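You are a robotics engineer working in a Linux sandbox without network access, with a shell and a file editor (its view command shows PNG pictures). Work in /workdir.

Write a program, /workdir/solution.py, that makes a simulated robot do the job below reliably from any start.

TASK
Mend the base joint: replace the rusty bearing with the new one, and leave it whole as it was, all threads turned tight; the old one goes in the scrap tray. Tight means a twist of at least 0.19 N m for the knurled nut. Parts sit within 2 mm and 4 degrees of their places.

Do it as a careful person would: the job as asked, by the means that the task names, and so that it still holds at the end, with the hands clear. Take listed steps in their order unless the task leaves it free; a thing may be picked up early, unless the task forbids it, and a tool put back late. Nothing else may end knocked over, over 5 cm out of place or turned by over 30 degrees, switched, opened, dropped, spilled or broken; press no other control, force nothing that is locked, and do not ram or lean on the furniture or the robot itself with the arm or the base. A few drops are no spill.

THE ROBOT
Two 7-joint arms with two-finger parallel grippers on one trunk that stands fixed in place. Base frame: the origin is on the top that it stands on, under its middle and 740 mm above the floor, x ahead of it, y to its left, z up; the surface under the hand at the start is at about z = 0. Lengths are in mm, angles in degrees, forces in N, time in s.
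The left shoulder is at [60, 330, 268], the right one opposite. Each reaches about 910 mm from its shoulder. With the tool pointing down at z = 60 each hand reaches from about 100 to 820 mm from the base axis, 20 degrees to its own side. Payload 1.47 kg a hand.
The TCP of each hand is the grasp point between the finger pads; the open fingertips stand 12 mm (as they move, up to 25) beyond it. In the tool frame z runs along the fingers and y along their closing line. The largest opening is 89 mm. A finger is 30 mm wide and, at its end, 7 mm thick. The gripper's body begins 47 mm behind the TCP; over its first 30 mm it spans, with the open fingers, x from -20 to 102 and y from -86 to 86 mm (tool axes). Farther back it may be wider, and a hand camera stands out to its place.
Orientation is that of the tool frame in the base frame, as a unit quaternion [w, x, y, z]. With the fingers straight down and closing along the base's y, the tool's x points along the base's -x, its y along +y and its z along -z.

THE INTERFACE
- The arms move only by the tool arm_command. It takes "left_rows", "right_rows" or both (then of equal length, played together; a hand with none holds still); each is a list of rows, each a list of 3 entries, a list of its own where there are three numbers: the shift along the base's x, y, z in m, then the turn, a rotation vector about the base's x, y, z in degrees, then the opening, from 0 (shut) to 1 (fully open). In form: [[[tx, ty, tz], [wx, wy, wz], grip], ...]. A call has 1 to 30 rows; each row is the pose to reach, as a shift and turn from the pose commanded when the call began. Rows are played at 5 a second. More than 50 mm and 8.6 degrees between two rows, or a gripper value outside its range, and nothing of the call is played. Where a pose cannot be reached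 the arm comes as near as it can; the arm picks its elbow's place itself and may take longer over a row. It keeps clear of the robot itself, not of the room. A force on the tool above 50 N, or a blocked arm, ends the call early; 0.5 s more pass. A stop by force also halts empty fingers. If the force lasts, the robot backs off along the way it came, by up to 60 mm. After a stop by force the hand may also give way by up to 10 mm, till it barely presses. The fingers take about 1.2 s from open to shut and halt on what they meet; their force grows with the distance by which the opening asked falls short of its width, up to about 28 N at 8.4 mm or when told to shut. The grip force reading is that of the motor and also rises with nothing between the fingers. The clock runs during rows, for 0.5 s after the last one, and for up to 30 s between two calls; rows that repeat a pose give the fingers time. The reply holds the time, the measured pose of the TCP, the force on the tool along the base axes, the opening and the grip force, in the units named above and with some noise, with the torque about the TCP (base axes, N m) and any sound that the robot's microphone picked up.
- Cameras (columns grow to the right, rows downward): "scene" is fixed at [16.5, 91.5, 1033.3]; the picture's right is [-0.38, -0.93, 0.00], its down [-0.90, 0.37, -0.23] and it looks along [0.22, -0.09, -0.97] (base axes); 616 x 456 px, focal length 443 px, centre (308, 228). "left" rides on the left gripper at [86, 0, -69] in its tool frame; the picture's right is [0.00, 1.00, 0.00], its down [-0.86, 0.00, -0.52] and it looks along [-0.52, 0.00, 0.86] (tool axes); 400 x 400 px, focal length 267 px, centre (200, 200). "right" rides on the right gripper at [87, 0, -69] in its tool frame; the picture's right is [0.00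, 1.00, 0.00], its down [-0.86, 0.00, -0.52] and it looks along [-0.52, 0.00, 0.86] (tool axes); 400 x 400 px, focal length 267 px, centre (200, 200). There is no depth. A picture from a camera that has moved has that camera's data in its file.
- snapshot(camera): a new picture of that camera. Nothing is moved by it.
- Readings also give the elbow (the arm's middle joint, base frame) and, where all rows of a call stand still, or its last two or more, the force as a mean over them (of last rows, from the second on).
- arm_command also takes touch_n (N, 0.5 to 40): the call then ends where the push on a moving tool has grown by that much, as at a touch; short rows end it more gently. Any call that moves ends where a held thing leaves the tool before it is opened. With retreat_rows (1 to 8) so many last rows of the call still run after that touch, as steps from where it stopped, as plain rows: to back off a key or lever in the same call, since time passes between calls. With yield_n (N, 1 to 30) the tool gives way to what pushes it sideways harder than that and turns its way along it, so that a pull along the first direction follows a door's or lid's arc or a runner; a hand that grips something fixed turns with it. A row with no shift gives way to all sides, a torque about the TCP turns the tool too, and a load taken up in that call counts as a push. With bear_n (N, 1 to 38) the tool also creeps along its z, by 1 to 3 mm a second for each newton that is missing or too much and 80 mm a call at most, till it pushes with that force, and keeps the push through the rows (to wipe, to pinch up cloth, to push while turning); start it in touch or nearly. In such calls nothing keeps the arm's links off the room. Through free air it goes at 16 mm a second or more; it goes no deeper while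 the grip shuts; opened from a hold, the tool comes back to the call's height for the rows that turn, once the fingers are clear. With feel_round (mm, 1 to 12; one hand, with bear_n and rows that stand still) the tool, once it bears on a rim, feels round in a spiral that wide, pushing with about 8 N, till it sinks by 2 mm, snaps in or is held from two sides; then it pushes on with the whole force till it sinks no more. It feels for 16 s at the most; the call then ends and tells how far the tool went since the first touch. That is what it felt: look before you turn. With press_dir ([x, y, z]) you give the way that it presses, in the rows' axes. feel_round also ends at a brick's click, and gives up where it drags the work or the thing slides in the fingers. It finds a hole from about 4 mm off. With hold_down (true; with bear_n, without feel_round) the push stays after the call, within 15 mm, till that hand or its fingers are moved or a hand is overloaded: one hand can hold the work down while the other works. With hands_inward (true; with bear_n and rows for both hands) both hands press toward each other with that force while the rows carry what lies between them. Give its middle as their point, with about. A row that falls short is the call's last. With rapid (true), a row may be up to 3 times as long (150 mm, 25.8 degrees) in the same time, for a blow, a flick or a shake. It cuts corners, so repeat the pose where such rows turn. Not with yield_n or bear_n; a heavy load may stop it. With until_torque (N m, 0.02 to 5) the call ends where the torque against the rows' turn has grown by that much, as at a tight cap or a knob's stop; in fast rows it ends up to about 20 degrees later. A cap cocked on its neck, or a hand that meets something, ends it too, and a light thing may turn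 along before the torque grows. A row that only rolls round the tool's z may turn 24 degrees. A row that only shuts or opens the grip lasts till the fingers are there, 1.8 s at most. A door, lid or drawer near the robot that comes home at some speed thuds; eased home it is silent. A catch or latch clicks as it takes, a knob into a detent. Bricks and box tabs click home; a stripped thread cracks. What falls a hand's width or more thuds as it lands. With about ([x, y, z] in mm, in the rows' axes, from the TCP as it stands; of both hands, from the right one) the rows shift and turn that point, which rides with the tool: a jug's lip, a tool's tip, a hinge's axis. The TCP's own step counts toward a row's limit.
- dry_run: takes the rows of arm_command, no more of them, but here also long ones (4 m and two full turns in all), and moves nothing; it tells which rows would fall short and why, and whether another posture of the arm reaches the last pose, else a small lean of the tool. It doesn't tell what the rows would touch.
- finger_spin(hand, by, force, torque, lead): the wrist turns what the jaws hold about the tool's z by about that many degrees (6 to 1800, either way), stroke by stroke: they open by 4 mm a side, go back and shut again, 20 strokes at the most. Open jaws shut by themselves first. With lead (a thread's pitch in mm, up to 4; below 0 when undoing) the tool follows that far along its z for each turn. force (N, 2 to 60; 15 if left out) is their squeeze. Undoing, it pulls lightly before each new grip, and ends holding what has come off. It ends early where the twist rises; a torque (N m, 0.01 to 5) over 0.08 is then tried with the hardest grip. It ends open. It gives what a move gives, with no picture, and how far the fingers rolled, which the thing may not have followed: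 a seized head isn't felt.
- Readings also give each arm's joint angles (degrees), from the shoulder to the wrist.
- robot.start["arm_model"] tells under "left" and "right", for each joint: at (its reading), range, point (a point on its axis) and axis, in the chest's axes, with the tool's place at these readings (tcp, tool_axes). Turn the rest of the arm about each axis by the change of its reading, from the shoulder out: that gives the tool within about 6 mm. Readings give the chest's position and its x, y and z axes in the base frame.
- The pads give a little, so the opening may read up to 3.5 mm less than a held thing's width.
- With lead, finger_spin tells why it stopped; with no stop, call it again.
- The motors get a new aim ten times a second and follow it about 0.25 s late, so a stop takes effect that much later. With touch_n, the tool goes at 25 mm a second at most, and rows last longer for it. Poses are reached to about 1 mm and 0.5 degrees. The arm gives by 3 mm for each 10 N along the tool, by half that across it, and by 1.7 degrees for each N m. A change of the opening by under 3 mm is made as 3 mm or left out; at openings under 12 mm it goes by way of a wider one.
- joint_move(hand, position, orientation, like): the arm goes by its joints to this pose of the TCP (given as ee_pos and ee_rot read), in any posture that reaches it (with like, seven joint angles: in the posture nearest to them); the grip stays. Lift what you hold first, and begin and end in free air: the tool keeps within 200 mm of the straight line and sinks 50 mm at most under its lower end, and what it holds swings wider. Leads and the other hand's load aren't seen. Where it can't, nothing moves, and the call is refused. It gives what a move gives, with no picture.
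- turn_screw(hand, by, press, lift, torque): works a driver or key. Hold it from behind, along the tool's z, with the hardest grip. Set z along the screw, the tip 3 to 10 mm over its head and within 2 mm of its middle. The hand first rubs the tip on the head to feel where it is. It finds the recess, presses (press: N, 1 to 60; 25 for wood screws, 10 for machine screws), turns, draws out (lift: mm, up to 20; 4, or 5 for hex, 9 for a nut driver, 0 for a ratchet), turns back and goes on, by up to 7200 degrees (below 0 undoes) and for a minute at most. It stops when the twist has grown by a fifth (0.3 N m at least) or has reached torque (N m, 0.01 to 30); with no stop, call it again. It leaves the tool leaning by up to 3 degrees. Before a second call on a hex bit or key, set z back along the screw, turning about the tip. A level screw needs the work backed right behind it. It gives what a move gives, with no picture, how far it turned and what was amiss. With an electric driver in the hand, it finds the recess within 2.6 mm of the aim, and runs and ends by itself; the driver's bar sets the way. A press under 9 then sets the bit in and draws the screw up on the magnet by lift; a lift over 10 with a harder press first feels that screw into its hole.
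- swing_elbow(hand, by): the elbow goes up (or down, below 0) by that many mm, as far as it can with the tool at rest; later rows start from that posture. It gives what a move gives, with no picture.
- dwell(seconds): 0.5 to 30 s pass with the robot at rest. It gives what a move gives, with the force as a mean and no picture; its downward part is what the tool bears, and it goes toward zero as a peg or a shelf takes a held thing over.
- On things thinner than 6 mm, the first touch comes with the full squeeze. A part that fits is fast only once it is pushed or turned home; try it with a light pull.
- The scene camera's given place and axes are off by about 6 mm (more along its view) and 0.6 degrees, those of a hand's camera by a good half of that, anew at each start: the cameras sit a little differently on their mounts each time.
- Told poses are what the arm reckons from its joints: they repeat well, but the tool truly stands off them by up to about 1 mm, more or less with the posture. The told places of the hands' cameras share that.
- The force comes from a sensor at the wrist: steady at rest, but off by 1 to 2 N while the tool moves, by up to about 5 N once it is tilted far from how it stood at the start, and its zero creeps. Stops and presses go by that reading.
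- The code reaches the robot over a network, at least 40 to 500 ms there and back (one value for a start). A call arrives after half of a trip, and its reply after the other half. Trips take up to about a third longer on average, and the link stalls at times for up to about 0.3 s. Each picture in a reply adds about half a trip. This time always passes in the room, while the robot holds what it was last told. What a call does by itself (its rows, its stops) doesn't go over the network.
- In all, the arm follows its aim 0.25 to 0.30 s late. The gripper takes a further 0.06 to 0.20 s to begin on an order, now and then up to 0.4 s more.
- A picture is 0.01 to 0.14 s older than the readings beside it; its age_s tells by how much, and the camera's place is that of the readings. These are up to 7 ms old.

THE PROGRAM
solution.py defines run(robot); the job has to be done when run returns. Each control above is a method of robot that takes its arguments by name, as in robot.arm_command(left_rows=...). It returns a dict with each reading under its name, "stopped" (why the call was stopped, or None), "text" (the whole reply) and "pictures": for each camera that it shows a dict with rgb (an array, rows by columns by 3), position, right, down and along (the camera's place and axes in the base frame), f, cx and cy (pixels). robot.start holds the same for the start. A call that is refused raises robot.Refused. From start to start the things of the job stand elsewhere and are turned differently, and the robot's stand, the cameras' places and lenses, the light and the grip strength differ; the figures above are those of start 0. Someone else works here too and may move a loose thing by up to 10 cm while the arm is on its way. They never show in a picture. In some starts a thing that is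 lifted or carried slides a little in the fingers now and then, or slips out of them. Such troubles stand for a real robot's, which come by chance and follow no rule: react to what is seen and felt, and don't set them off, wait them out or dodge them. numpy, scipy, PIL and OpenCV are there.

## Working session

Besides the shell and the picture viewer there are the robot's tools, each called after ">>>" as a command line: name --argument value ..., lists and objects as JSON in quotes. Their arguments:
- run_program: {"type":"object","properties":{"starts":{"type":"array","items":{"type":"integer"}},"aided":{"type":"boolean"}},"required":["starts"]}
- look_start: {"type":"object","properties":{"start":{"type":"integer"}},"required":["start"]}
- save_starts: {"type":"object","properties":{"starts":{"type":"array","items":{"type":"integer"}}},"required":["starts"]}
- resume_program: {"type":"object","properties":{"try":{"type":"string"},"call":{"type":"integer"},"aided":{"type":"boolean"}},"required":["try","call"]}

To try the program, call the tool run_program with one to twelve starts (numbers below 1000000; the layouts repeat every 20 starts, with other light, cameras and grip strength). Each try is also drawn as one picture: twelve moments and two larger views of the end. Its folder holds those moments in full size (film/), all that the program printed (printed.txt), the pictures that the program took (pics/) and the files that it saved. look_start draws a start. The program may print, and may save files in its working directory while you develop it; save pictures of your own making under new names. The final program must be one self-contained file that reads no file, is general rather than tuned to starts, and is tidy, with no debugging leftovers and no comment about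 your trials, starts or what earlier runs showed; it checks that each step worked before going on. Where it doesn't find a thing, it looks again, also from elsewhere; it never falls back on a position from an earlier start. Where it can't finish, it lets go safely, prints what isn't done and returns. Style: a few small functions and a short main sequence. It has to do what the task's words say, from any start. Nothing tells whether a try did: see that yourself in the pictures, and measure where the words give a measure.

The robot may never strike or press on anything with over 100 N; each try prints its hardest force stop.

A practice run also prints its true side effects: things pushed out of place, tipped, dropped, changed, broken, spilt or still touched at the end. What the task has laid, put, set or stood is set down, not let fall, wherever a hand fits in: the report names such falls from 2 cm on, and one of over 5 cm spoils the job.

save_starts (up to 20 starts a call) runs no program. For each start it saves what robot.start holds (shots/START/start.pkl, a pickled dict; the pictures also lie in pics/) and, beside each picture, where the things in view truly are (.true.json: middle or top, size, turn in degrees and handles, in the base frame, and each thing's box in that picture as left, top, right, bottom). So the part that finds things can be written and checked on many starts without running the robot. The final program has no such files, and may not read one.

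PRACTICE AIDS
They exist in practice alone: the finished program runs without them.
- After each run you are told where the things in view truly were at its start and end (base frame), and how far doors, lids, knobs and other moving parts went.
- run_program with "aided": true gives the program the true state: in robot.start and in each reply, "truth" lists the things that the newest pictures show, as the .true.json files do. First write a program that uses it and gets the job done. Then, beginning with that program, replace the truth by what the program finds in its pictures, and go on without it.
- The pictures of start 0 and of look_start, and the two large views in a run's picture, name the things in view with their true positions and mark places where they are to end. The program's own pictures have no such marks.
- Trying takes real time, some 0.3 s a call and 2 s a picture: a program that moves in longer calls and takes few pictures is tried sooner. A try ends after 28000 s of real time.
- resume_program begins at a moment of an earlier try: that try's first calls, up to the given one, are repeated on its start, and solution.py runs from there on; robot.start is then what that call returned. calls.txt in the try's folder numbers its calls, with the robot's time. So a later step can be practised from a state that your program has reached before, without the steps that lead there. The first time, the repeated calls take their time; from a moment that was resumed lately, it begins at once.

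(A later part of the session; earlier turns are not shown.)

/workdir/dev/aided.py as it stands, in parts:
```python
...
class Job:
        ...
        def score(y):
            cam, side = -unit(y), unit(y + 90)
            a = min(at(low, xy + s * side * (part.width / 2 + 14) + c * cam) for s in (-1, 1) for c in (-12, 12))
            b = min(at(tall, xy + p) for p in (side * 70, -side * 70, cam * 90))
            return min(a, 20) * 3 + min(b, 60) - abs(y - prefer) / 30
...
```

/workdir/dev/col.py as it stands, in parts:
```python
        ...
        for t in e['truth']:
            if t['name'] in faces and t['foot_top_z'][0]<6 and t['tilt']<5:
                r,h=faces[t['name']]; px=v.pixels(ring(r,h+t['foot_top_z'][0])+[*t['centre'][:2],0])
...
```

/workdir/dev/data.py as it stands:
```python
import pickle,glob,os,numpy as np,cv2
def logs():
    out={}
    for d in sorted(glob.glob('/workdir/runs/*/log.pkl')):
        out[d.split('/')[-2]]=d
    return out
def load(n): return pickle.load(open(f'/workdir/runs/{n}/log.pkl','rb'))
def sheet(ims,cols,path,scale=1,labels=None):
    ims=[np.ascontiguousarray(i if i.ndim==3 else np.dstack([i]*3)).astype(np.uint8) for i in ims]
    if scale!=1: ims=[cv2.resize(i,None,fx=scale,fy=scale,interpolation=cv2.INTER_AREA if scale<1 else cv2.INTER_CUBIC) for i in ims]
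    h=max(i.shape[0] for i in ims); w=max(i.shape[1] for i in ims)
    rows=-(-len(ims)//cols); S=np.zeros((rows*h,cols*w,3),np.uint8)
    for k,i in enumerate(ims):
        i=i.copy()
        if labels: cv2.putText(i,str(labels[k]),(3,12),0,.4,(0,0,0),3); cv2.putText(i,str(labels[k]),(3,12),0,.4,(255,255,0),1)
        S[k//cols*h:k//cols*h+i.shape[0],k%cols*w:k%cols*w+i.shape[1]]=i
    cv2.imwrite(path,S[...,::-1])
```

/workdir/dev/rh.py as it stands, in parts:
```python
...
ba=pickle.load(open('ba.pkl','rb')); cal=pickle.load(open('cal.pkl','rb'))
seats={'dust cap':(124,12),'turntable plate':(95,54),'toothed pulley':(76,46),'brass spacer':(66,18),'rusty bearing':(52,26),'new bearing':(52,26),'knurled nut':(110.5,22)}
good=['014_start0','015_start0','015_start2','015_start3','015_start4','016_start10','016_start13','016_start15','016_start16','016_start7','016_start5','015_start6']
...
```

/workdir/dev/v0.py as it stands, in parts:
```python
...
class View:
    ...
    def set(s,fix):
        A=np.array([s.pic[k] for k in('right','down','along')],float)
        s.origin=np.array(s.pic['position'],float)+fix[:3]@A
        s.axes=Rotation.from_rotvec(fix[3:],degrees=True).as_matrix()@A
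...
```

View /tmp/a.png

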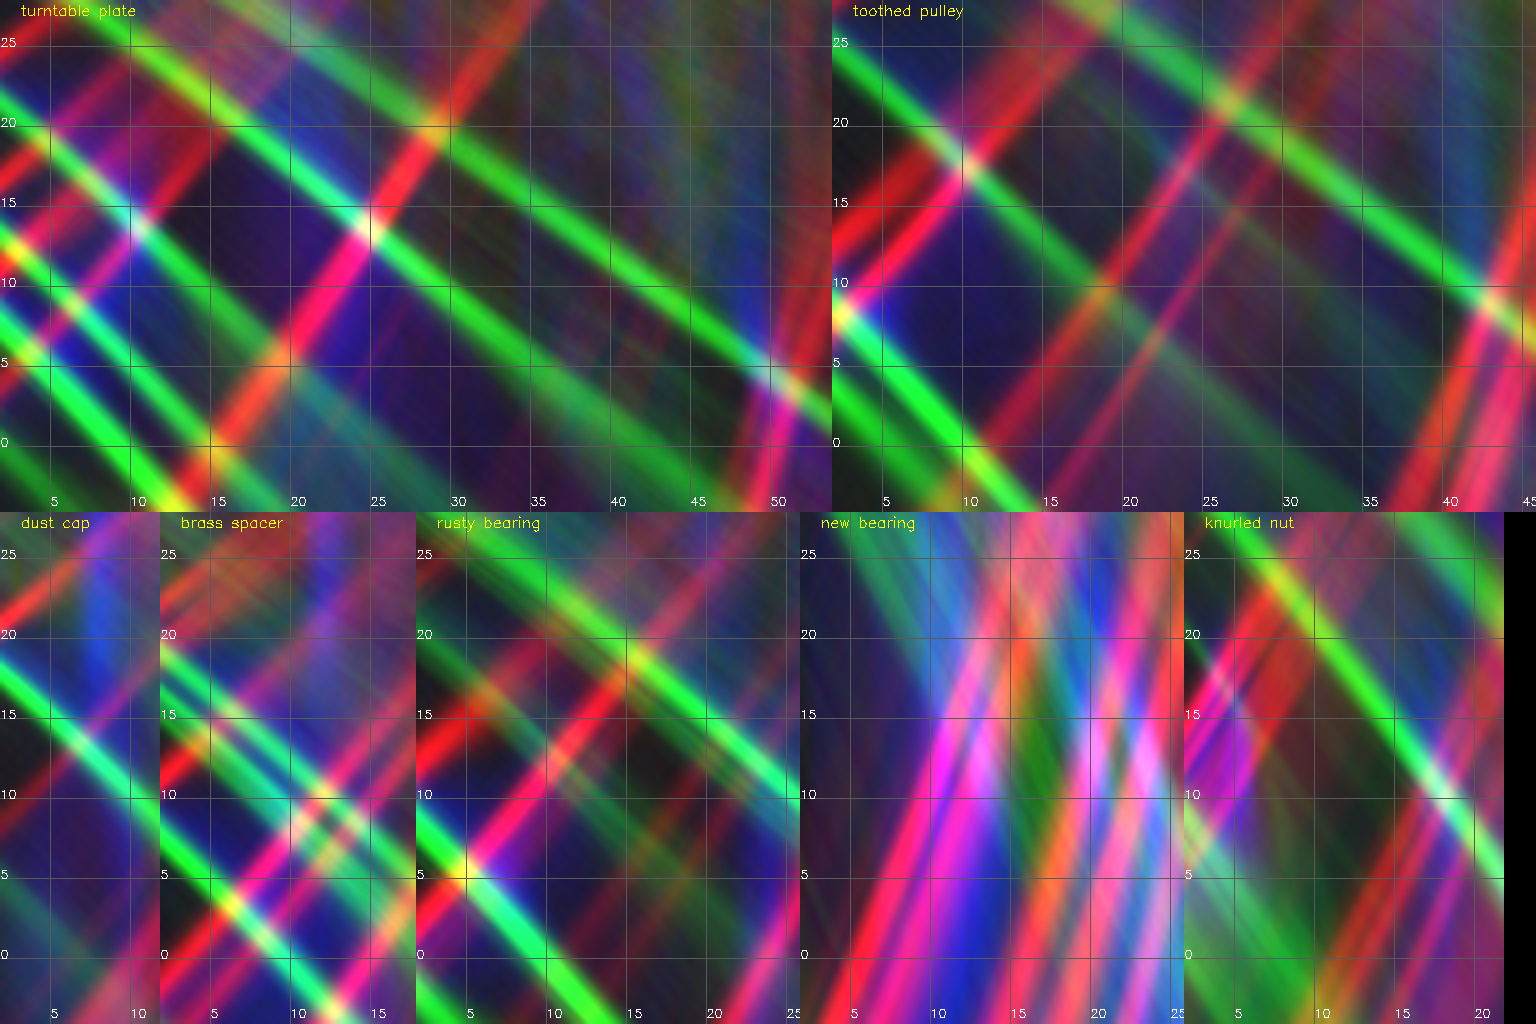

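```bash
cd /workdir/dev && cat > vision.py <<'E'
"""Mend the base joint: strip the spindle, change the bearing and build the stack up again.

Lengths are in mm and angles in degrees, in the base frame unless said otherwise.
"""
from dataclasses import dataclass, replace

import cv2
import numpy as np
from scipy.optimize import least_squares
from scipy.spatial.transform import Rotation


@dataclass(frozen=True)
class Part:
    """A round part. Heights count from its foot."""
    name: str
    radius: float
    height: float
    width: float    # diameter where the fingers take it
    ledge: float    # height of the flange that the fingertips stay above
    seat: float     # height of its foot above the table in the finished stack
    colour: str
    face: tuple     # inner radius, outer radius and height of its coloured face
    rims: tuple     # radius and height of each edge that shows in a picture


CAP = Part("dust cap", 9.5, 15, 19, 0, 124, "red", (0, 7, 10), ((7.2, 15), (9.5, 12.5), (9.5, 0)))
NUT = Part("knurled nut", 18, 12, 35.5, 0, 110.3, "steel", (5, 18, 12), ((17.6, 12), (5.2, 12)))
PLATE = Part("turntable plate", 50, 15, 49, 6, 95, "black", (32, 50, 6), ((50, 6), (24.8, 15), (10.6, 15)))
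PULLEY = Part("toothed pulley", 43, 19, 47.5, 10.4, 76, "orange", (24, 43, 10.4), ((43, 10.4), (24, 19), (10.4, 19)))
SPACER = Part("brass spacer", 14.5, 10, 29, 0, 66, "brass", (10.4, 14.5, 10), ((14.3, 10), (10.4, 10), (14.5, 0)))
OLD = Part("rusty bearing", 23.5, 14, 47, 0, 52, "rust", (10.6, 23.5, 14), ((23.3, 14), (10.6, 14), (23.5, 0)))
NEW = Part("new bearing", 23.5, 14, 47, 0, 52, "blue", (13, 20.4, 14), ((23.3, 13.5), (20.4, 14), (13, 14)))

# Bounds of red less green, green less blue and brightness, with the table taken as white.
COLOURS = {
    "table": ((-.022, -.018, .5), (.025, .04, 1.5)),
    "steel": ((-.05, -.11, .45), (.02, -.022, 3)),
    "black": ((-.06, -.12, 0), (.04, .02, .46)),
    "navy": ((-.18, -.45, 0), (-.02, -.12, .65)),
    "blue": ((-.3, -.6, .3), (-.07, -.2, 1.2)),
    "brass": ((0, .08, .25), (.2, .4, 2)),
    "red": ((.2, -.1, .1), (1, .03, 1.2)),
    "orange": ((.2, .035, .2), (.7, .25, 1.2)),
    "rust": ((.04, -.03, .05), (.2, .06, .5)),
}
UP = np.array([0., 0., 1.])


def unit(angle):
    return np.stack([np.cos(np.radians(angle)), np.sin(np.radians(angle))], -1)


def heading(vector):
    return np.degrees(np.arctan2(vector[1], vector[0]))


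def wrap(angle, period=360):
    return (angle + period / 2) % period - period / 2


def apart(a, b):
    return np.linalg.norm(np.asarray(a)[..., :2] - np.asarray(b)[..., :2], axis=-1)


def turn(axes, *angles):
    return Rotation.from_euler(axes, angles if len(angles) > 1 else angles[0], degrees=True)


def ring(radius, height, count=24):
    return np.c_[radius * unit(np.arange(count) * 360 / count), np.full(count, height)]


def grid(reach, step):
    """Offsets that fill a box; reach is its half size along x, y and z."""
    ticks = [step * np.arange(-(r // step), r // step + 1) for r in reach]
    return np.stack(np.meshgrid(*ticks, indexing="ij"), -1).reshape(-1, len(ticks))


def climb(score, start, reach, step=1.):
    """The best place round start, and its score, from finer and finer grids."""
    reach = np.array(reach, float)
    for _ in range(3):
        places = start + grid(reach, step)
        scores = score(places)
        start, reach, step = places[scores.argmax()], np.sign(reach) * step * 1.01, step / 3
    return start, scores.max()


class View:
    """A picture and the place of its camera."""

    def __init__(self, picture, mount=np.zeros(6)):
        self.picture = picture
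        self.rgb = picture["rgb"].astype(np.float32)
        self.set_mount(mount)
        red, green, blue = np.moveaxis(cv2.GaussianBlur(self.rgb, (0, 0), .7) / self.table_colour(), -1, 0)
        total = red + green + blue + .05
        self.hues = np.dstack([(red - green) / total, (green - blue) / total, total / 3]).astype(np.float32)

    def set_mount(self, mount):
        """Correct the told camera by a shift and a turn in its own axes."""
        told = np.array([self.picture[key] for key in ("right", "down", "along")], float)
        self.origin = self.picture["position"] + mount[:3] @ told
        self.axes = Rotation.from_rotvec(mount[3:], degrees=True).as_matrix() @ told

    def table_colour(self):
        pixels = self.sample(self.rgb, grid((300, 400, 0), 5)[None] + (400, 0, 0))[0]
        red, green, blue = pixels.T
        pale = (red > 90) & (green > blue + 3) & (blue > .65 * red) & (blue < 1.05 * red)
        return np.median(pixels[pale], 0) if pale.sum() > 30 else np.array([200., 194., 172.])

    def pixels(self, points):
        local = (points - self.origin) @ self.axes.T
        centre = np.array([self.picture["cx"], self.picture["cy"]]) - .5
        return centre + self.picture["f"] * local[..., :2] / np.maximum(local[..., 2:], 1e-3)

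    def sample(self, layer, points):
        """Values of an image where the points (rows by columns by 3) show, zero outside it."""
        return cv2.remap(layer, self.pixels(points).astype(np.float32), None, cv2.INTER_LINEAR)

    def share(self, colour, points):
        """The part of each row of points that shows this colour."""
        return self.sample(cv2.inRange(self.hues, *COLOURS[colour]), points).mean(1) / 255

    def colour_fit(self, part, feet, tilt=Rotation.identity()):
        """How well the part's colour fills its face, and ends round it, with its foot at these places."""
        inner, outer, height = part.face
        face = np.vstack([ring(r, height, 12) for r in np.interp([.25, .75], [0, 1], [inner, outer])])
        beyond = ring(outer + (10 if part is CAP else 5), height)
        inside, outside = (self.share(part.colour, feet[:, None] + tilt.apply(p)) for p in (face, beyond))
        return inside * (1 - outside)

    def edge_fit(self, part, feet, tilt=Rotation.identity(), gap=.8):
        """How much the picture changes across the part's rims, with its foot at these places."""
        sides = [tilt.apply(np.vstack([ring(r + d, h, 48) for r, h in part.rims])) for d in (-gap, gap)]
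        inside, outside = (self.sample(self.rgb, feet[:, None] + side) for side in sides)
        change = np.linalg.norm(inside - outside, axis=-1) * (inside.any(-1) & outside.any(-1))
        return (change / (change + 25)).mean(1)

    def screw_fit(self, places):
        """How much each place looks like a bright screw head on a dark ground."""
        red = self.rgb[..., 0].copy()
        step = self.sample(red, places[:, None] + ring(2.3, 0, 12)) - self.sample(red, places[:, None] + ring(4.3, 0, 12))
        return step.mean(1) - step.std(1) / 2

    def joint_fit(self, places):
        """How much each place looks like the whole joint: red cap, black plate and navy base."""
        cap = self.share("red", places[:, None] + ring(4, 134, 6))
        plate = self.share("black", places[:, None] + ring(40, 101))
        base = self.share("navy", places[:, None] + ring(85, 8))
        return cap * plate * np.minimum(base / .2, 1)

    def mark_angle(self, part, foot):
        """Direction of the plate's white line or the pulley's pins, up to a half turn, and how clear it is."""
        angles = np.arange(0, 180, .5)
        radii, height, side = (np.arange(30, 49), 6, 3.5) if part is PLATE else (np.arange(16, 18.1, .5), 22, 4.5)
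        along = np.r_[radii, -radii][:, None] * unit(angles)[:, None]
        blue = self.rgb[..., 2].copy()
        left, middle, right = (
            self.sample(blue, foot + np.dstack([along + s * unit(angles + 90)[:, None], np.full(along.shape[:2], height)]))
            for s in (side, 0, -side))
        ridge = np.maximum(middle - np.maximum(left, right), 0).mean(1)
        near = np.abs(wrap(angles - angles[ridge.argmax()], 180)) < 8
        return heading(ridge[near] @ unit(2 * angles[near])) / 2, ridge.max()


def calibrate(views, joint):
    """The camera's mounting error, the spindle's place and the plate's direction, from the plate's screws."""
    fit = np.r_[np.zeros(6), joint[:2], 0]

    def screws(fit):
        return turn("z", fit[8] + 30).apply(ring(40, 101, 6)) + (*fit[6:8], 0)

    def misfit(fit):
        for view in views:
            view.set_mount(fit[:6])
        errors = [view.pixels(screws(fit)[k]) - pixel for view, k, pixel in seen]
        return np.r_[np.ravel(errors) / .3, fit[:6] / (5, 5, 5, .4, .4, .4)]

    feet = [climb(lambda p: v.edge_fit(PLATE, p, gap=2), np.r_[joint[:2], PLATE.seat], (20, 20, 0), 2)[0] for v in views]
    fit[8] = heading(sum(unit(2 * v.mark_angle(PLATE, foot)[0]) for v, foot in zip(views, feet))) / 2
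    shifts = [foot - (*joint[:2], PLATE.seat) for foot in feet]
    for reach in (5, 2):
        seen = []
        for view, shift in zip(views, shifts):
            found = [climb(view.screw_fit, p + shift, (reach, reach, 0), .5) for p in screws(fit)]
            seen += [(view, k, view.pixels(place)) for k, (place, score) in enumerate(found) if score > 12]
        if len(seen) < 3 * len(views):
            return None
        fit, shifts = least_squares(misfit, fit, loss="soft_l1").x, np.zeros((len(views), 3))
    return (fit[:6], fit[6:8], fit[8], len(seen), np.median(np.abs(misfit(fit)[:-6]))*.3) if np.median(np.abs(misfit(fit))) < 2 else None
E
cat > t_cal.py <<'E'
from data import *; from vision import *
import time
np.set_printoptions(precision=2,suppress=True,linewidth=150)
ba=pickle.load(open('ba.pkl','rb')); out={}; rng=np.random.default_rng(0)
for n in logs():
    L=load(n); t=[t for t in L[0]['truth'] if t['name']=='turntable plate'][0]
    S=[e for e in L if e['tag']=='survey']
    for k in range(0,len(S)-6,7):
        t0=time.time(); V=[View(s['pic']) for s in S[k:k+7]]
        r=calibrate(V,np.array(t['centre'][:2])+rng.uniform(-6,6,2))
        if r is None: print(n,'FAIL'); continue
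        out[n,S[k]['hand']]=r
        print(n,S[k]['hand'],r[0],r[1]-t['centre'][:2],'%.1f'%wrap(r[2]-t['yaw'],180),r[3],'%.2f'%r[4],(r[0]-ba[n][:6])[:3] if k==0 else '','%.1fs'%(time.time()-t0))
pickle.dump(out,open('cal2.pkl','wb'))
E
python t_cal.py
```

```text
014_start0 left [-1.73  3.   -8.92 -0.09  0.11  0.03] [-0.33 -0.98] 0.2 42 0.09 [-0.16 -0.06 -0.08] 0.8s
014_start1 left [-0.09  3.99  1.09  0.04  0.04  0.01] [-0.84  0.68] -0.3 42 0.18 [ 0.23  0.01 -0.03] 0.8s
015_start0 left [-1.87  3.18 -8.87 -0.14  0.09 -0.01] [-0.48 -0.98] 0.1 42 0.11 [-0.24  0.09  0.06] 0.8s
015_start0 FAIL
015_start2 left [ 0.02 -4.38 -2.33 -0.23  0.1   0.05] [-1.21 -0.37] -0.1 42 0.10 [-0.02  0.01  0.15] 0.8s
015_start3 left [ 1.12 -2.59 -1.94 -0.08  0.02  0.01] [0.71 0.43] -0.2 42 0.13 [-0.04  0.09  0.08] 0.7s
015_start3 FAIL
015_start4 left [ 0.62  0.95 -1.17 -0.05  0.08  0.09] [-0.81  0.64] -0.0 42 0.09 [ 0.01  0.06 -0.19] 0.7s
015_start4 FAIL
015_start6 left [-1.94 -1.43 -3.98  0.16 -0.39 -0.22] [-0.49 -1.09] -0.1 42 0.16 [0.1  0.15 0.1 ] 0.6s
015_start6 FAIL
015_start8 left [ 1.26 -0.12  1.61  0.07  0.17  0.19] [-1.3   1.09] 0.0 42 0.14 [ 0.16 -0.05  0.07] 0.5s
016_start10 left [-2.42 -3.82 -2.3  -0.29  0.17  0.13] [-0.5   0.58] -0.1 42 0.10 [ 0.04 -0.   -0.17] 0.9s
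016_start10 FAIL
016_start11 left [-0.94 -2.45  2.24 -0.29 -0.05 -0.08] [-0.37  1.05] -0.2 42 0.13 [0.09 0.   0.  ] 0.8s
016_start12 left [-2.67 -5.5   6.5  -0.03  0.4   0.02] [0.37 0.68] -0.1 42 0.17 [-0.17 -0.01  0.07] 0.8s
016_start13 left [ 0.22  1.49 -1.81  0.16 -0.13 -0.02] [-0.9   0.26] 0.5 42 0.11 [ 0.04  0.09 -0.04] 0.5s
016_start14 left [ 1.65 -1.78 -1.1   0.1   0.03  0.01] [ 0.61 -0.58] 0.2 42 0.14 [ 0.15  0.02 -0.02] 0.6s
016_start14 FAIL
016_start15 left [-0.32 -2.79 -2.96  0.03 -0.01  0.02] [0.72 0.43] -0.0 41 0.07 [-0.02 -0.05 -0.  ] 0.6s
016_start16 left [-0.51  0.93 -1.31 -0.06 -0.15 -0.11] [ 1.24 -0.65] 0.1 42 0.08 [ 0.03  0.08 -0.03] 0.5s
016_start16 FAIL
016_start17 left [ 0.43 -1.5   3.72 -0.16 -0.14 -0.07] [-1.16  1.81] 0.3 42 0.14 [0.02 0.04 0.08] 0.8s
016_start18 left [ 0.63 -1.13  2.2  -0.09 -0.04  0.02] [ 1.47 -0.54] 0.1 42 0.22 [ 0.33  0.06 -0.03] 0.7s
016_start18 FAIL
016_start5 left [ 4.08  0.56 -7.65 -0.28 -0.09 -0.01] [0.13 2.44] -0.1 42 0.18 [ 0.39 -0.13  0.02] 1.6s
016_start7 right [ 1.85 -1.15 -2.65  0.2   0.48  0.22] [-0.15  1.02] -0.2 42 0.11 [-0.04  0.02  0.01] 1.5s
016_start8 left [1.14 0.09 1.84 0.01 0.13 0.08] [-1.29  1.2 ] -0.0 42 0.17 [0.26 0.22 0.11] 0.8s
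```

```bash
cd /workdir/dev && cat > t_joint.py <<'E'
from data import *; from vision import *
import json,time
np.set_printoptions(precision=2,suppress=True,linewidth=170)
def truth(k):
    T={}
    for x in glob.glob(f'../shots/{k}/**/*.true.json',recursive=True):
        j=json.load(open(x)); j=j if isinstance(j,list) else j.get('things',j)
        for t in j: T[t['name']]=t
    return T
if __name__=='__main__':
  G=grid((350,450,0),5)+(400,0,0)
  for k in range(20):
    if k==9: continue
    s=pickle.load(open(f'../shots/{k}/start.pkl','rb')); J=np.array(truth(k)['turntable plate']['centre'][:2]); o=''
    for h,p in s['pictures'].items():
        v=View(p); sc=v.joint_fit(G); near=apart(G,J)<25
        o+=' | %s %.2f (err %3.0f) other %.2f'%(h,sc[near].max(),apart(G[near][sc[near].argmax()],J),sc[apart(G,J)>50].max())
    print(k,o)
E
python t_joint.py
cat > t_part.py <<'E'
from data import *; from vision import *
import time
np.set_printoptions(precision=2,suppress=True,linewidth=170)
cal=pickle.load(open('cal2.pkl','rb')); P={p.name:p for p in (CAP,NUT,PLATE,PULLEY,SPACER,OLD,NEW)}
R={}
for (n,hand),c in cal.items():
    L=[e for e in load(n) if e['hand']==hand]; J=[t for t in load(n)[0]['truth'] if t['name']=='turntable plate'][0]['centre'][:2]
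    for i,e in enumerate(L):
        tag,_,name=e['tag'].partition(':')
        if tag not in('look185','look80','put'): continue
        t=[t for t in e['truth'] if t['name']==name]
        if not t or 5<t[0]['tilt']<175: continue
        t=t[0]; p=P[name]; v=View(e['pic'],c[0]); foot=np.r_[t['centre'][:2],t['foot_top_z'][0]]
        G=grid((200,200,0),3)+np.r_[e['pos'][:2],foot[2]]; s=v.colour_fit(p,G); near=apart(G,foot)<8; far=apart(G,foot)>p.radius+5
        b=G[near][s[near].argmax()]; f,es=climb(lambda q:v.edge_fit(p,q),b,(6,6,0)); cs=v.colour_fit(p,f[None])[0]
        o=G[far][s[far].argmax()]; of,oes=climb(lambda q:v.edge_fit(p,q),o,(6,6,0)); ocs=v.colour_fit(p,of[None])[0]
        err=f[:2]-foot[:2]-(c[1]-J); u=unit(e['yaw']); a=0,0
        if p in(PLATE,PULLEY): a=v.mark_angle(p,f); a=wrap(a[0]-t['yaw'],180),a[1]
        R.setdefault((name,tag),[]).append((err@u,err@unit(e['yaw']+90),cs,es,ocs,oes,ocs*oes,*a))
        if np.linalg.norm(err)>2 or cs<.5 or ocs*oes>.12 or abs(a[0])>2.5: print(n,i,e['tag'],err,'c %.2f e %.2f other c %.2f e %.2f'%(cs,es,ocs,oes),of,a)
for k,r in sorted(R.items()):
    r=np.array(r); print(k,len(r),'err',r[:,:2].mean(0),r[:,:2].std(0),'c',np.percentile(r[:,2],[0,10,50]),'e',np.percentile(r[:,3],[0,10,50]),'other',r[:,4].max().round(2),r[:,6].max().round(2),'ang',r[:,7].std().round(1),r[:,8].min().round(0))
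E
python t_part.py
```

```text
0  | scene 0.95 (err   5) other 0.05 | right 0.00 (err  22) other 0.03 | left 0.29 (err  11) other 0.03
1  | scene 0.95 (err   9) other 0.09 | right 0.28 (err   3) other 0.01 | left 0.00 (err  24) other 0.00
2  | scene 1.00 (err  11) other 0.16 | right 0.71 (err   6) other 0.02 | left 0.00 (err  25) other 0.09
3  | scene 0.99 (err   7) other 0.18 | right 1.00 (err   7) other 0.06 | left 0.62 (err  11) other 0.06
4  | scene 0.92 (err  11) other 0.04 | right 0.00 (err  22) other 0.01 | left 0.00 (err  22) other 0.00
5  | scene 0.99 (err   5) other 0.11 | right 1.00 (err  10) other 0.08 | left 0.99 (err   7) other 0.19
6  | scene 0.92 (err   7) other 0.05 | right 0.48 (err  14) other 0.06 | left 0.09 (err   5) other 0.01
7  | scene 0.43 (err   5) other 0.01 | right 0.98 (err   5) other 0.02 | left 0.72 (err   5) other 0.02
8  | scene 0.85 (err   5) other 0.15 | right 0.00 (err  24) other 0.06 | left 1.00 (err   9) other 0.03
10  | scene 0.94 (err   5) other 0.12 | right 0.00 (err  22) other 0.02 | left 0.00 (err  22) other 0.00
11  | scene 1.00 (err   5) other 0.11 | right 0.56 (err   5) other 0.04 | left 0.38 (err   5) other 0.00
12  | scene 0.92 (err  14) other 0.06 | right 0.79 (err  11) other 0.03 | left 0.96 (err  10) other 0.02
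13  | scene 0.84 (err  22) other 0.10 | right 0.49 (err   7) other 0.03 | left 0.00 (err  25) other 0.01
14  | scene 0.92 (err   5) other 0.08 | right 1.00 (err  11) other 0.07 | left 0.51 (err  11) other 0.17
15  | scene 0.99 (err   9) other 0.07 | right 0.70 (err   5) other 0.03 | left 0.00 (err  24) other 0.00
16  | scene 0.93 (err  11) other 0.09 | right 0.52 (err  10) other 0.04 | left 0.35 (err   7) other 0.04
17  | scene 0.67 (err   7) other 0.09 | right 0.44 (err   7) other 0.02 | left 0.00 (err  25) other 0.06
18  | scene 0.75 (err  20) other 0.02 | right 0.00 (err  22) other 0.02 | left 0.00 (err  22) other 0.01
19  | scene 0.87 (err  16) other 0.10 | right 0.08 (err  13) other 0.02 | left 0.00 (err  24) other 0.10
014_start0 15 put:knurled nut [-0.3  0.1] c 1.00 e 0.84 other c 0.39 e 0.41 [271.03 163.12   0.  ] (0, 0)
014_start1 11 put:dust cap [ 0.74 -0.01] c 1.00 e 0.66 other c 0.81 e 0.39 [312.57 268.67   0.  ] (0, 0)
014_start1 15 put:knurled nut [ 0.62 -0.37] c 1.00 e 0.76 other c 0.75 e 0.50 [640.89  64.31   0.  ] (0, 0)
014_start1 20 put:turntable plate [ 1.9  -0.69] c 0.96 e 0.89 other c 0.34 e 0.17 [197.28 321.21   0.  ] (np.float64(0.09880039035834898), np.float32(182.1902))
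014_start1 51 look185:toothed pulley [ 2.1  -0.83] c 1.00 e 0.71 other c 0.25 e 0.17 [114.92 113.07   0.  ] (np.float64(0.12072662092288056), np.float32(119.65547))
014_start1 52 look80:toothed pulley [ 2.04 -0.93] c 1.00 e 0.69 other c 0.21 e 0.17 [119.09 118.3    0.  ] (np.float64(-0.9909232839321476), np.float32(102.07871))
014_start1 59 look80:turntable plate [ 2.02 -0.95] c 1.00 e 0.88 other c 0.35 e 0.18 [191.84 296.72   0.  ] (np.float64(0.08987471286184245), np.float32(171.42596))
014_start1 65 look185:knurled nut [ 0.96 -0.81] c 0.47 e 0.85 other c 0.52 e 0.39 [522.34  88.09   0.  ] (0, 0)
014_start1 72 look80:dust cap [ 1.13 -0.19] c 1.00 e 0.62 other c 0.75 e 0.39 [313.4  266.38   0.  ] (0, 0)
014_start1 74 look185:dust cap [ 0.99 -0.04] c 1.00 e 0.66 other c 0.55 e 0.31 [138.37  19.19   0.  ] (0, 0)
014_start1 75 look80:dust cap [1.02 0.5 ] c 1.00 e 0.61 other c 0.70 e 0.33 [137.07  19.07   0.  ] (0, 0)
015_start0 15 put:knurled nut [-0.25  0.1 ] c 1.00 e 0.84 other c 0.39 e 0.40 [271.06 164.11   0.  ] (0, 0)
015_start0 63 look80:knurled nut [ 0.63 -0.98] c 1.00 e 0.79 other c 0.53 e 0.38 [112.93 334.48   0.  ] (0, 0)
015_start0 69 look80:dust cap [1.54 0.16] c 1.00 e 0.56 other c 0.75 e 0.37 [193.51 -18.6    0.  ] (0, 0)
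015_start2 11 put:dust cap [ 0.8 -0.3] c 1.00 e 0.66 other c 0.75 e 0.42 [330.92 338.66   0.  ] (0, 0)
015_start2 15 put:knurled nut [0.55 1.5 ] c 1.00 e 0.76 other c 0.44 e 0.36 [545.12 117.9    0.  ] (0, 0)
015_start2 67 look185:knurled nut [0.79 0.63] c 1.00 e 0.80 other c 0.36 e 0.50 [382.36 293.26   0.  ] (0, 0)
015_start2 68 look80:knurled nut [1.35 0.04] c 0.96 e 0.76 other c 0.42 e 0.40 [429.14 226.     0.  ] (0, 0)
015_start2 73 look185:dust cap [0.41 0.02] c 1.00 e 0.68 other c 0.78 e 0.36 [326.87 337.2    0.  ] (0, 0)
015_start2 74 look80:dust cap [ 1.09 -0.46] c 1.00 e 0.61 other c 1.00 e 0.40 [329.43 340.94   0.  ] (0, 0)
015_start3 11 put:dust cap [0.37 0.36] c 1.00 e 0.64 other c 0.74 e 0.41 [217.63 -15.66   0.  ] (0, 0)
015_start3 52 look185:knurled nut [ 0.14 -0.01] c 1.00 e 0.84 other c 0.46 e 0.41 [326.3  121.98   0.  ] (0, 0)
015_start3 53 look80:knurled nut [ 0.1  -0.24] c 1.00 e 0.85 other c 0.56 e 0.35 [ 66.03 267.3    0.  ] (0, 0)
015_start3 59 look80:dust cap [0.5  0.13] c 1.00 e 0.61 other c 0.67 e 0.38 [218.99 -16.33   0.  ] (0, 0)
015_start4 11 put:dust cap [ 0.12 -0.62] c 1.00 e 0.59 other c 0.73 e 0.41 [ 285.98 -145.1     0.  ] (0, 0)
015_start4 15 put:knurled nut [ 0.6  -0.19] c 1.00 e 0.81 other c 0.73 e 0.35 [177.57  65.89   0.  ] (0, 0)
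015_start4 58 look185:knurled nut [-0.29 -0.5 ] c 1.00 e 0.60 other c 0.49 e 0.35 [409.68  96.36   0.  ] (0, 0)
015_start4 59 look80:knurled nut [-0.81 -0.7 ] c 1.00 e 0.57 other c 0.38 e 0.38 [495.71 168.27   0.  ] (0, 0)
015_start4 64 look185:dust cap [ 0.04 -0.45] c 1.00 e 0.60 other c 0.81 e 0.43 [ 288.34 -150.37    0.  ] (0, 0)
015_start4 65 look80:dust cap [ 0.47 -0.78] c 1.00 e 0.60 other c 0.78 e 0.43 [ 216.89 -180.81    0.  ] (0, 0)
015_start6 11 put:dust cap [ 0.21 -0.67] c 1.00 e 0.69 other c 1.00 e 0.47 [272.06 184.9    0.  ] (0, 0)
015_start6 15 put:knurled nut [-0.05  0.48] c 1.00 e 0.82 other c 0.39 e 0.38 [225.79 -58.5    0.  ] (0, 0)
015_start6 58 look185:knurled nut [-0.02 -0.15] c 1.00 e 0.83 other c 0.36 e 0.36 [304.6 -58.8   0. ] (0, 0)
015_start6 59 look80:knurled nut [ 0.41 -0.47] c 1.00 e 0.88 other c 0.49 e 0.40 [292.37 -54.68   0.  ] (0, 0)
015_start6 64 look185:dust cap [-0.05 -0.64] c 1.00 e 0.69 other c 0.89 e 0.42 [273.68 182.49   0.  ] (0, 0)
015_start6 65 look80:dust cap [ 0.34 -1.11] c 1.00 e 0.65 other c 1.00 e 0.46 [272.96 183.13   0.  ] (0, 0)
015_start8 11 put:dust cap [ 0.99 -0.58] c 1.00 e 0.66 other c 0.80 e 0.36 [306.8  263.62   0.  ] (0, 0)
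015_start8 15 put:knurled nut [ 0.57 -0.6 ] c 1.00 e 0.76 other c 0.63 e 0.37 [624.27 137.16   0.  ] (0, 0)
016_start10 11 put:dust cap [ 0.58 -0.08] c 1.00 e 0.63 other c 0.71 e 0.44 [ 240.86 -198.06    0.  ] (0, 0)
016_start10 15 put:knurled nut [0.5  0.34] c 1.00 e 0.87 other c 0.41 e 0.29 [386.56 152.81   0.  ] (0, 0)
016_start10 58 look185:knurled nut [-0.26 -0.72] c 1.00 e 0.75 other c 0.52 e 0.37 [117.13 338.74   0.  ] (0, 0)
016_start10 59 look80:knurled nut [ 0.14 -0.71] c 1.00 e 0.81 other c 0.36 e 0.37 [369.76 183.42   0.  ] (0, 0)
016_start10 64 look185:dust cap [ 0.21 -0.01] c 1.00 e 0.62 other c 0.55 e 0.36 [ 297.16 -188.99    0.  ] (0, 0)
016_start10 65 look80:dust cap [ 0.82 -0.42] c 1.00 e 0.63 other c 0.79 e 0.43 [ 241.21 -198.4     0.  ] (0, 0)
016_start11 11 put:dust cap [ 0.93 -0.29] c 1.00 e 0.68 other c 0.77 e 0.43 [275.44 184.32   0.  ] (0, 0)
016_start11 15 put:knurled nut [-0.27 -0.14] c 1.00 e 0.89 other c 0.47 e 0.31 [ 452.91 -139.53    0.  ] (0, 0)
016_start11 65 look185:knurled nut [-0.46 -0.67] c 0.99 e 0.72 other c 0.52 e 0.64 [ 505.39 -202.72    0.  ] (0, 0)
016_start11 66 look80:knurled nut [-0.56 -1.55] c 1.00 e 0.63 other c 0.49 e 0.37 [433.84 -71.39   0.  ] (0, 0)
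016_start11 72 look80:dust cap [ 1.38 -0.58] c 1.00 e 0.65 other c 1.00 e 0.43 [275.57 186.7    0.  ] (0, 0)
016_start12 11 put:dust cap [ 0.45 -0.45] c 1.00 e 0.65 other c 0.74 e 0.42 [367.82 285.57   0.  ] (0, 0)
016_start12 15 put:knurled nut [0.36 0.22] c 1.00 e 0.90 other c 0.45 e 0.46 [321.73  38.9    0.  ] (0, 0)
016_start12 37 look185:new bearing [ 0.29 -0.33] c 1.00 e 0.75 other c 0.62 e 0.29 [353.78 213.8    0.  ] (0, 0)
016_start12 38 look80:new bearing [-3.67  5.2 ] c 0.15 e 0.29 other c 1.00 e 0.75 [228.59  87.54   0.  ] (0, 0)
016_start12 40 look185:new bearing [ 0.77 -0.37] c 0.96 e 0.87 other c 0.42 e 0.32 [341.59 212.42   0.  ] (0, 0)
016_start12 68 look185:knurled nut [-0.53  0.41] c 1.00 e 0.69 other c 0.45 e 0.50 [321.51  42.09   0.  ] (0, 0)
016_start12 69 look80:knurled nut [0.18 0.27] c 1.00 e 0.81 other c 0.47 e 0.42 [323.11  53.4    0.  ] (0, 0)
016_start12 75 look80:dust cap [ 1.2  -0.43] c 1.00 e 0.64 other c 1.00 e 0.43 [366.47 286.7    0.  ] (0, 0)
016_start13 11 put:dust cap [ 0.81 -0.79] c 1.00 e 0.67 other c 0.74 e 0.42 [331.91 340.58   0.  ] (0, 0)
016_start13 15 put:knurled nut [0.95 0.78] c 1.00 e 0.73 other c 0.50 e 0.38 [594.38 222.82   0.  ] (0, 0)
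016_start13 37 look185:new bearing [0.86 0.72] c 1.00 e 0.71 other c 0.55 e 0.29 [423.4  254.87   0.  ] (0, 0)
016_start13 65 look185:knurled nut [1.05 0.44] c 1.00 e 0.82 other c 0.46 e 0.36 [530.81 158.26   0.  ] (0, 0)
016_start13 66 look80:knurled nut [1.6  0.08] c 1.00 e 0.77 other c 0.56 e 0.36 [305.26 181.9    0.  ] (0, 0)
016_start13 70 look185:knurled nut [ 1.83 -0.58] c 1.00 e 0.76 other c 0.30 e 0.47 [384.59 291.23   0.  ] (0, 0)
016_start13 71 look80:knurled nut [ 1.99 -0.67] c 0.84 e 0.64 other c 0.25 e 0.41 [490.87 438.7    0.  ] (0, 0)
016_start13 76 look185:dust cap [ 0.36 -0.17] c 1.00 e 0.68 other c 0.92 e 0.40 [327.57 340.53   0.  ] (0, 0)
016_start13 77 look80:dust cap [ 0.45 -0.81] c 1.00 e 0.63 other c 0.74 e 0.42 [331.43 339.57   0.  ] (0, 0)
016_start14 11 put:dust cap [ 1.23 -1.02] c 1.00 e 0.62 other c 0.73 e 0.41 [217.73 -16.82   0.  ] (0, 0)
016_start14 20 look185:turntable plate [ 1.03 -0.29] c 0.46 e 0.82 other c 0.35 e 0.20 [216.76  10.13  95.  ] (np.float64(0.38870450317591576), np.float32(134.32051))
016_start14 21 look80:turntable plate [ 0.81 -0.58] c 0.41 e 0.76 other c 0.34 e 0.15 [252.53   0.18  94.  ] (np.float64(-0.4025513456979297), np.float32(88.67499))
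016_start14 56 look185:knurled nut [ 0.3  -1.23] c 1.00 e 0.86 other c 0.29 e 0.47 [315.91 130.63   0.  ] (0, 0)
016_start14 57 look80:knurled nut [ 0.69 -1.3 ] c 1.00 e 0.87 other c 0.56 e 0.30 [ 75.08 255.9    0.  ] (0, 0)
016_start15 11 put:dust cap [ 1.35 -0.68] c 1.00 e 0.64 other c 1.00 e 0.46 [345.41 303.41   0.  ] (0, 0)
016_start15 15 put:knurled nut [0.98 0.12] c 1.00 e 0.74 other c 0.57 e 0.41 [560.14 102.1    0.  ] (0, 0)
016_start15 65 look185:knurled nut [ 0.94 -0.34] c 1.00 e 0.80 other c 0.48 e 0.36 [568.33 104.31   0.  ] (0, 0)
016_start15 66 look80:knurled nut [ 1.41 -1.38] c 0.92 e 0.74 other c 0.36 e 0.34 [334.02 149.27   0.  ] (0, 0)
016_start15 72 look80:dust cap [ 1.14 -0.96] c 1.00 e 0.61 other c 1.00 e 0.41 [347.31 303.02   0.  ] (0, 0)
016_start16 11 put:dust cap [-0.39 -1.12] c 1.00 e 0.59 other c 0.54 e 0.46 [ 209.52 -181.43    0.  ] (0, 0)
016_start16 15 put:knurled nut [0.96 1.21] c 1.00 e 0.87 other c 0.39 e 0.44 [223.31 115.34   0.  ] (0, 0)
016_start17 11 put:dust cap [ 0.81 -1.1 ] c 1.00 e 0.63 other c 0.72 e 0.40 [317.32 342.93   0.  ] (0, 0)
016_start17 15 put:knurled nut [0.11 0.5 ] c 1.00 e 0.68 other c 0.71 e 0.46 [658.29 146.76   0.  ] (0, 0)
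016_start17 38 look80:new bearing [ 1.07 -1.82] c 1.00 e 0.69 other c 0.13 e 0.29 [367.8 413.1   0. ] (0, 0)
016_start17 59 look80:turntable plate [ 1.82 -1.03] c 1.00 e 0.84 other c 0.41 e 0.20 [182.56 623.11   0.  ] (np.float64(0.6856530032838464), np.float32(146.48645))
016_start17 65 look185:knurled nut [-0.18 -0.16] c 1.00 e 0.74 other c 0.40 e 0.47 [379.22 280.21   0.  ] (0, 0)
016_start17 66 look80:knurled nut [ 0.62 -1.1 ] c 0.97 e 0.73 other c 0.44 e 0.41 [429.58 226.93   0.  ] (0, 0)
016_start17 72 look80:dust cap [ 1.08 -1.41] c 1.00 e 0.57 other c 0.67 e 0.35 [319.37 342.73   0.  ] (0, 0)
016_start18 11 put:dust cap [-0.41 -0.45] c 1.00 e 0.62 other c 0.79 e 0.47 [ 227.5  -175.54    0.  ] (0, 0)
016_start18 45 look80:toothed pulley [2.79 0.41] c 0.88 e 0.64 other c 0.30 e 0.29 [280.48 418.77   0.  ] (np.float64(-2.7789321200901895), np.float32(79.30312))
016_start5 11 put:dust cap [ 0.21 -1.02] c 1.00 e 0.64 other c 0.81 e 0.39 [205.22  -5.13   0.  ] (0, 0)
016_start5 15 put:knurled nut [-0.14  0.18] c 0.99 e 0.72 other c 0.43 e 0.28 [  63.88 -258.82    0.  ] (0, 0)
016_start5 69 look185:knurled nut [ 0.24 -0.11] c 1.00 e 0.73 other c 0.44 e 0.30 [  71.26 -259.89    0.  ] (0, 0)
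016_start5 70 look80:knurled nut [ 0.23 -0.85] c 1.00 e 0.76 other c 0.40 e 0.39 [324.36 -54.74   0.  ] (0, 0)
016_start5 76 look80:dust cap [ 0.63 -1.26] c 1.00 e 0.61 other c 0.71 e 0.39 [217.31 -14.93   0.  ] (0, 0)
016_start7 11 put:dust cap [0.85 0.38] c 1.00 e 0.57 other c 0.78 e 0.39 [192.81  77.4    0.  ] (0, 0)
016_start7 15 put:knurled nut [-1.17  0.58] c 1.00 e 0.60 other c 0.53 e 0.44 [ 346.46 -110.84    0.  ] (0, 0)
016_start7 65 look185:knurled nut [-0.24  0.53] c 1.00 e 0.86 other c 0.57 e 0.41 [  87.39 -279.      0.  ] (0, 0)
016_start7 72 look80:dust cap [1.31 0.39] c 1.00 e 0.55 other c 0.73 e 0.34 [194.04  78.52   0.  ] (0, 0)
016_start8 11 put:dust cap [ 0.9  -0.61] c 1.00 e 0.67 other c 0.86 e 0.40 [309.61 266.03   0.  ] (0, 0)
016_start8 15 put:knurled nut [ 1.52 -0.35] c 1.00 e 0.75 other c 0.54 e 0.49 [508.67  40.19   0.  ] (0, 0)
016_start8 37 look185:new bearing [ 1.2  -1.31] c 0.98 e 0.85 other c 0.60 e 0.27 [289.69  55.22   0.  ] (0, 0)
016_start8 38 look80:new bearing [ 1.04 -0.75] c 1.00 e 0.70 other c 0.42 e 0.30 [294.74  52.57   0.  ] (0, 0)
016_start8 65 look185:knurled nut [ 1.15 -0.91] c 1.00 e 0.83 other c 0.37 e 0.48 [440.19 153.62   0.  ] (0, 0)
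016_start8 72 look80:dust cap [ 0.79 -0.3 ] c 1.00 e 0.62 other c 0.73 e 0.39 [312.06 267.12   0.  ] (0, 0)
('brass spacer', 'look185') 18 err [-0.77  0.12] [0.34 0.51] c [0.75 0.96 0.99] e [0.55 0.61 0.73] other 0.18 0.04 ang 0.0 0.0
('brass spacer', 'look80') 18 err [-0.87 -0.03] [0.56 0.54] c [0.59 0.88 1.  ] e [0.57 0.62 0.69] other 0.2 0.07 ang 0.0 0.0
('brass spacer', 'put') 20 err [-0.67  0.29] [0.38 0.63] c [0.78 0.97 1.  ] e [0.58 0.61 0.73] other 0.23 0.09 ang 0.0 0.0
('dust cap', 'look185') 16 err [-0.42 -0.02] [0.31 0.36] c [1. 1. 1.] e [0.6  0.61 0.68] other 0.92 0.37 ang 0.0 0.0
('dust cap', 'look80') 16 err [-1.07  0.04] [0.37 0.5 ] c [1. 1. 1.] e [0.55 0.57 0.61] other 1.0 0.46 ang 0.0 0.0
('dust cap', 'put') 20 err [-0.86  0.01] [0.39 0.47] c [1. 1. 1.] e [0.55 0.57 0.64] other 1.0 0.47 ang 0.0 0.0
('knurled nut', 'look185') 17 err [-0.64  0.01] [0.59 0.41] c [0.47 1.   1.  ] e [0.6  0.71 0.8 ] other 0.57 0.33 ang 0.0 0.0
('knurled nut', 'look80') 17 err [-1.01  0.07] [0.55 0.47] c [0.84 0.94 1.  ] e [0.57 0.64 0.77] other 0.56 0.2 ang 0.0 0.0
('knurled nut', 'put') 20 err [-0.28  0.3 ] [0.59 0.55] c [0.99 1.   1.  ] e [0.6  0.71 0.77] other 0.75 0.38 ang 0.0 0.0
('new bearing', 'look185') 12 err [-0.76  0.13] [0.45 0.46] c [0.93 0.96 0.99] e [0.71 0.73 0.81] other 0.62 0.18 ang 0.0 0.0
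('new bearing', 'look80') 11 err [-0.98  0.84] [1.08 1.69] c [0.15 1.   1.  ] e [0.29 0.63 0.72] other 1.0 0.75 ang 0.0 0.0
('rusty bearing', 'look185') 1 err [-1.35 -0.63] [0. 0.] c [0.93 0.93 0.93] e [0.56 0.56 0.56] other 0.19 0.06 ang 0.0 0.0
('rusty bearing', 'look80') 1 err [-0.91 -0.33] [0. 0.] c [1. 1. 1.] e [0.51 0.51 0.51] other 0.24 0.07 ang 0.0 0.0
('rusty bearing', 'put') 17 err [-0.81 -0.05] [0.46 0.53] c [1. 1. 1.] e [0.45 0.46 0.52] other 0.23 0.06 ang 0.0 0.0
('toothed pulley', 'look185') 17 err [-0.84  0.1 ] [0.46 0.42] c [1. 1. 1.] e [0.6  0.63 0.69] other 0.3 0.08 ang 0.5 19.0
('toothed pulley', 'look80') 17 err [-1.26 -0.09] [0.53 0.52] c [0.88 0.96 1.  ] e [0.63 0.64 0.68] other 0.3 0.09 ang 1.1 61.0
('toothed pulley', 'put') 19 err [-0.88  0.07] [0.46 0.47] c [0.96 1.   1.  ] e [0.61 0.66 0.69] other 0.3 0.07 ang 0.7 61.0
('turntable plate', 'look185') 19 err [-0.79 -0.19] [0.43 0.43] c [0.46 0.66 0.89] e [0.78 0.82 0.88] other 0.47 0.12 ang 0.4 106.0
('turntable plate', 'look80') 19 err [-1.27 -0.11] [0.44 0.48] c [0.41 0.7  0.95] e [0.75 0.79 0.86] other 0.47 0.12 ang 0.4 89.0
('turntable plate', 'put') 20 err [-1.01 -0.13] [0.47 0.5 ] c [0.55 0.71 0.94] e [0.78 0.79 0.86] other 0.43 0.09 ang 0.4 100.0
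```

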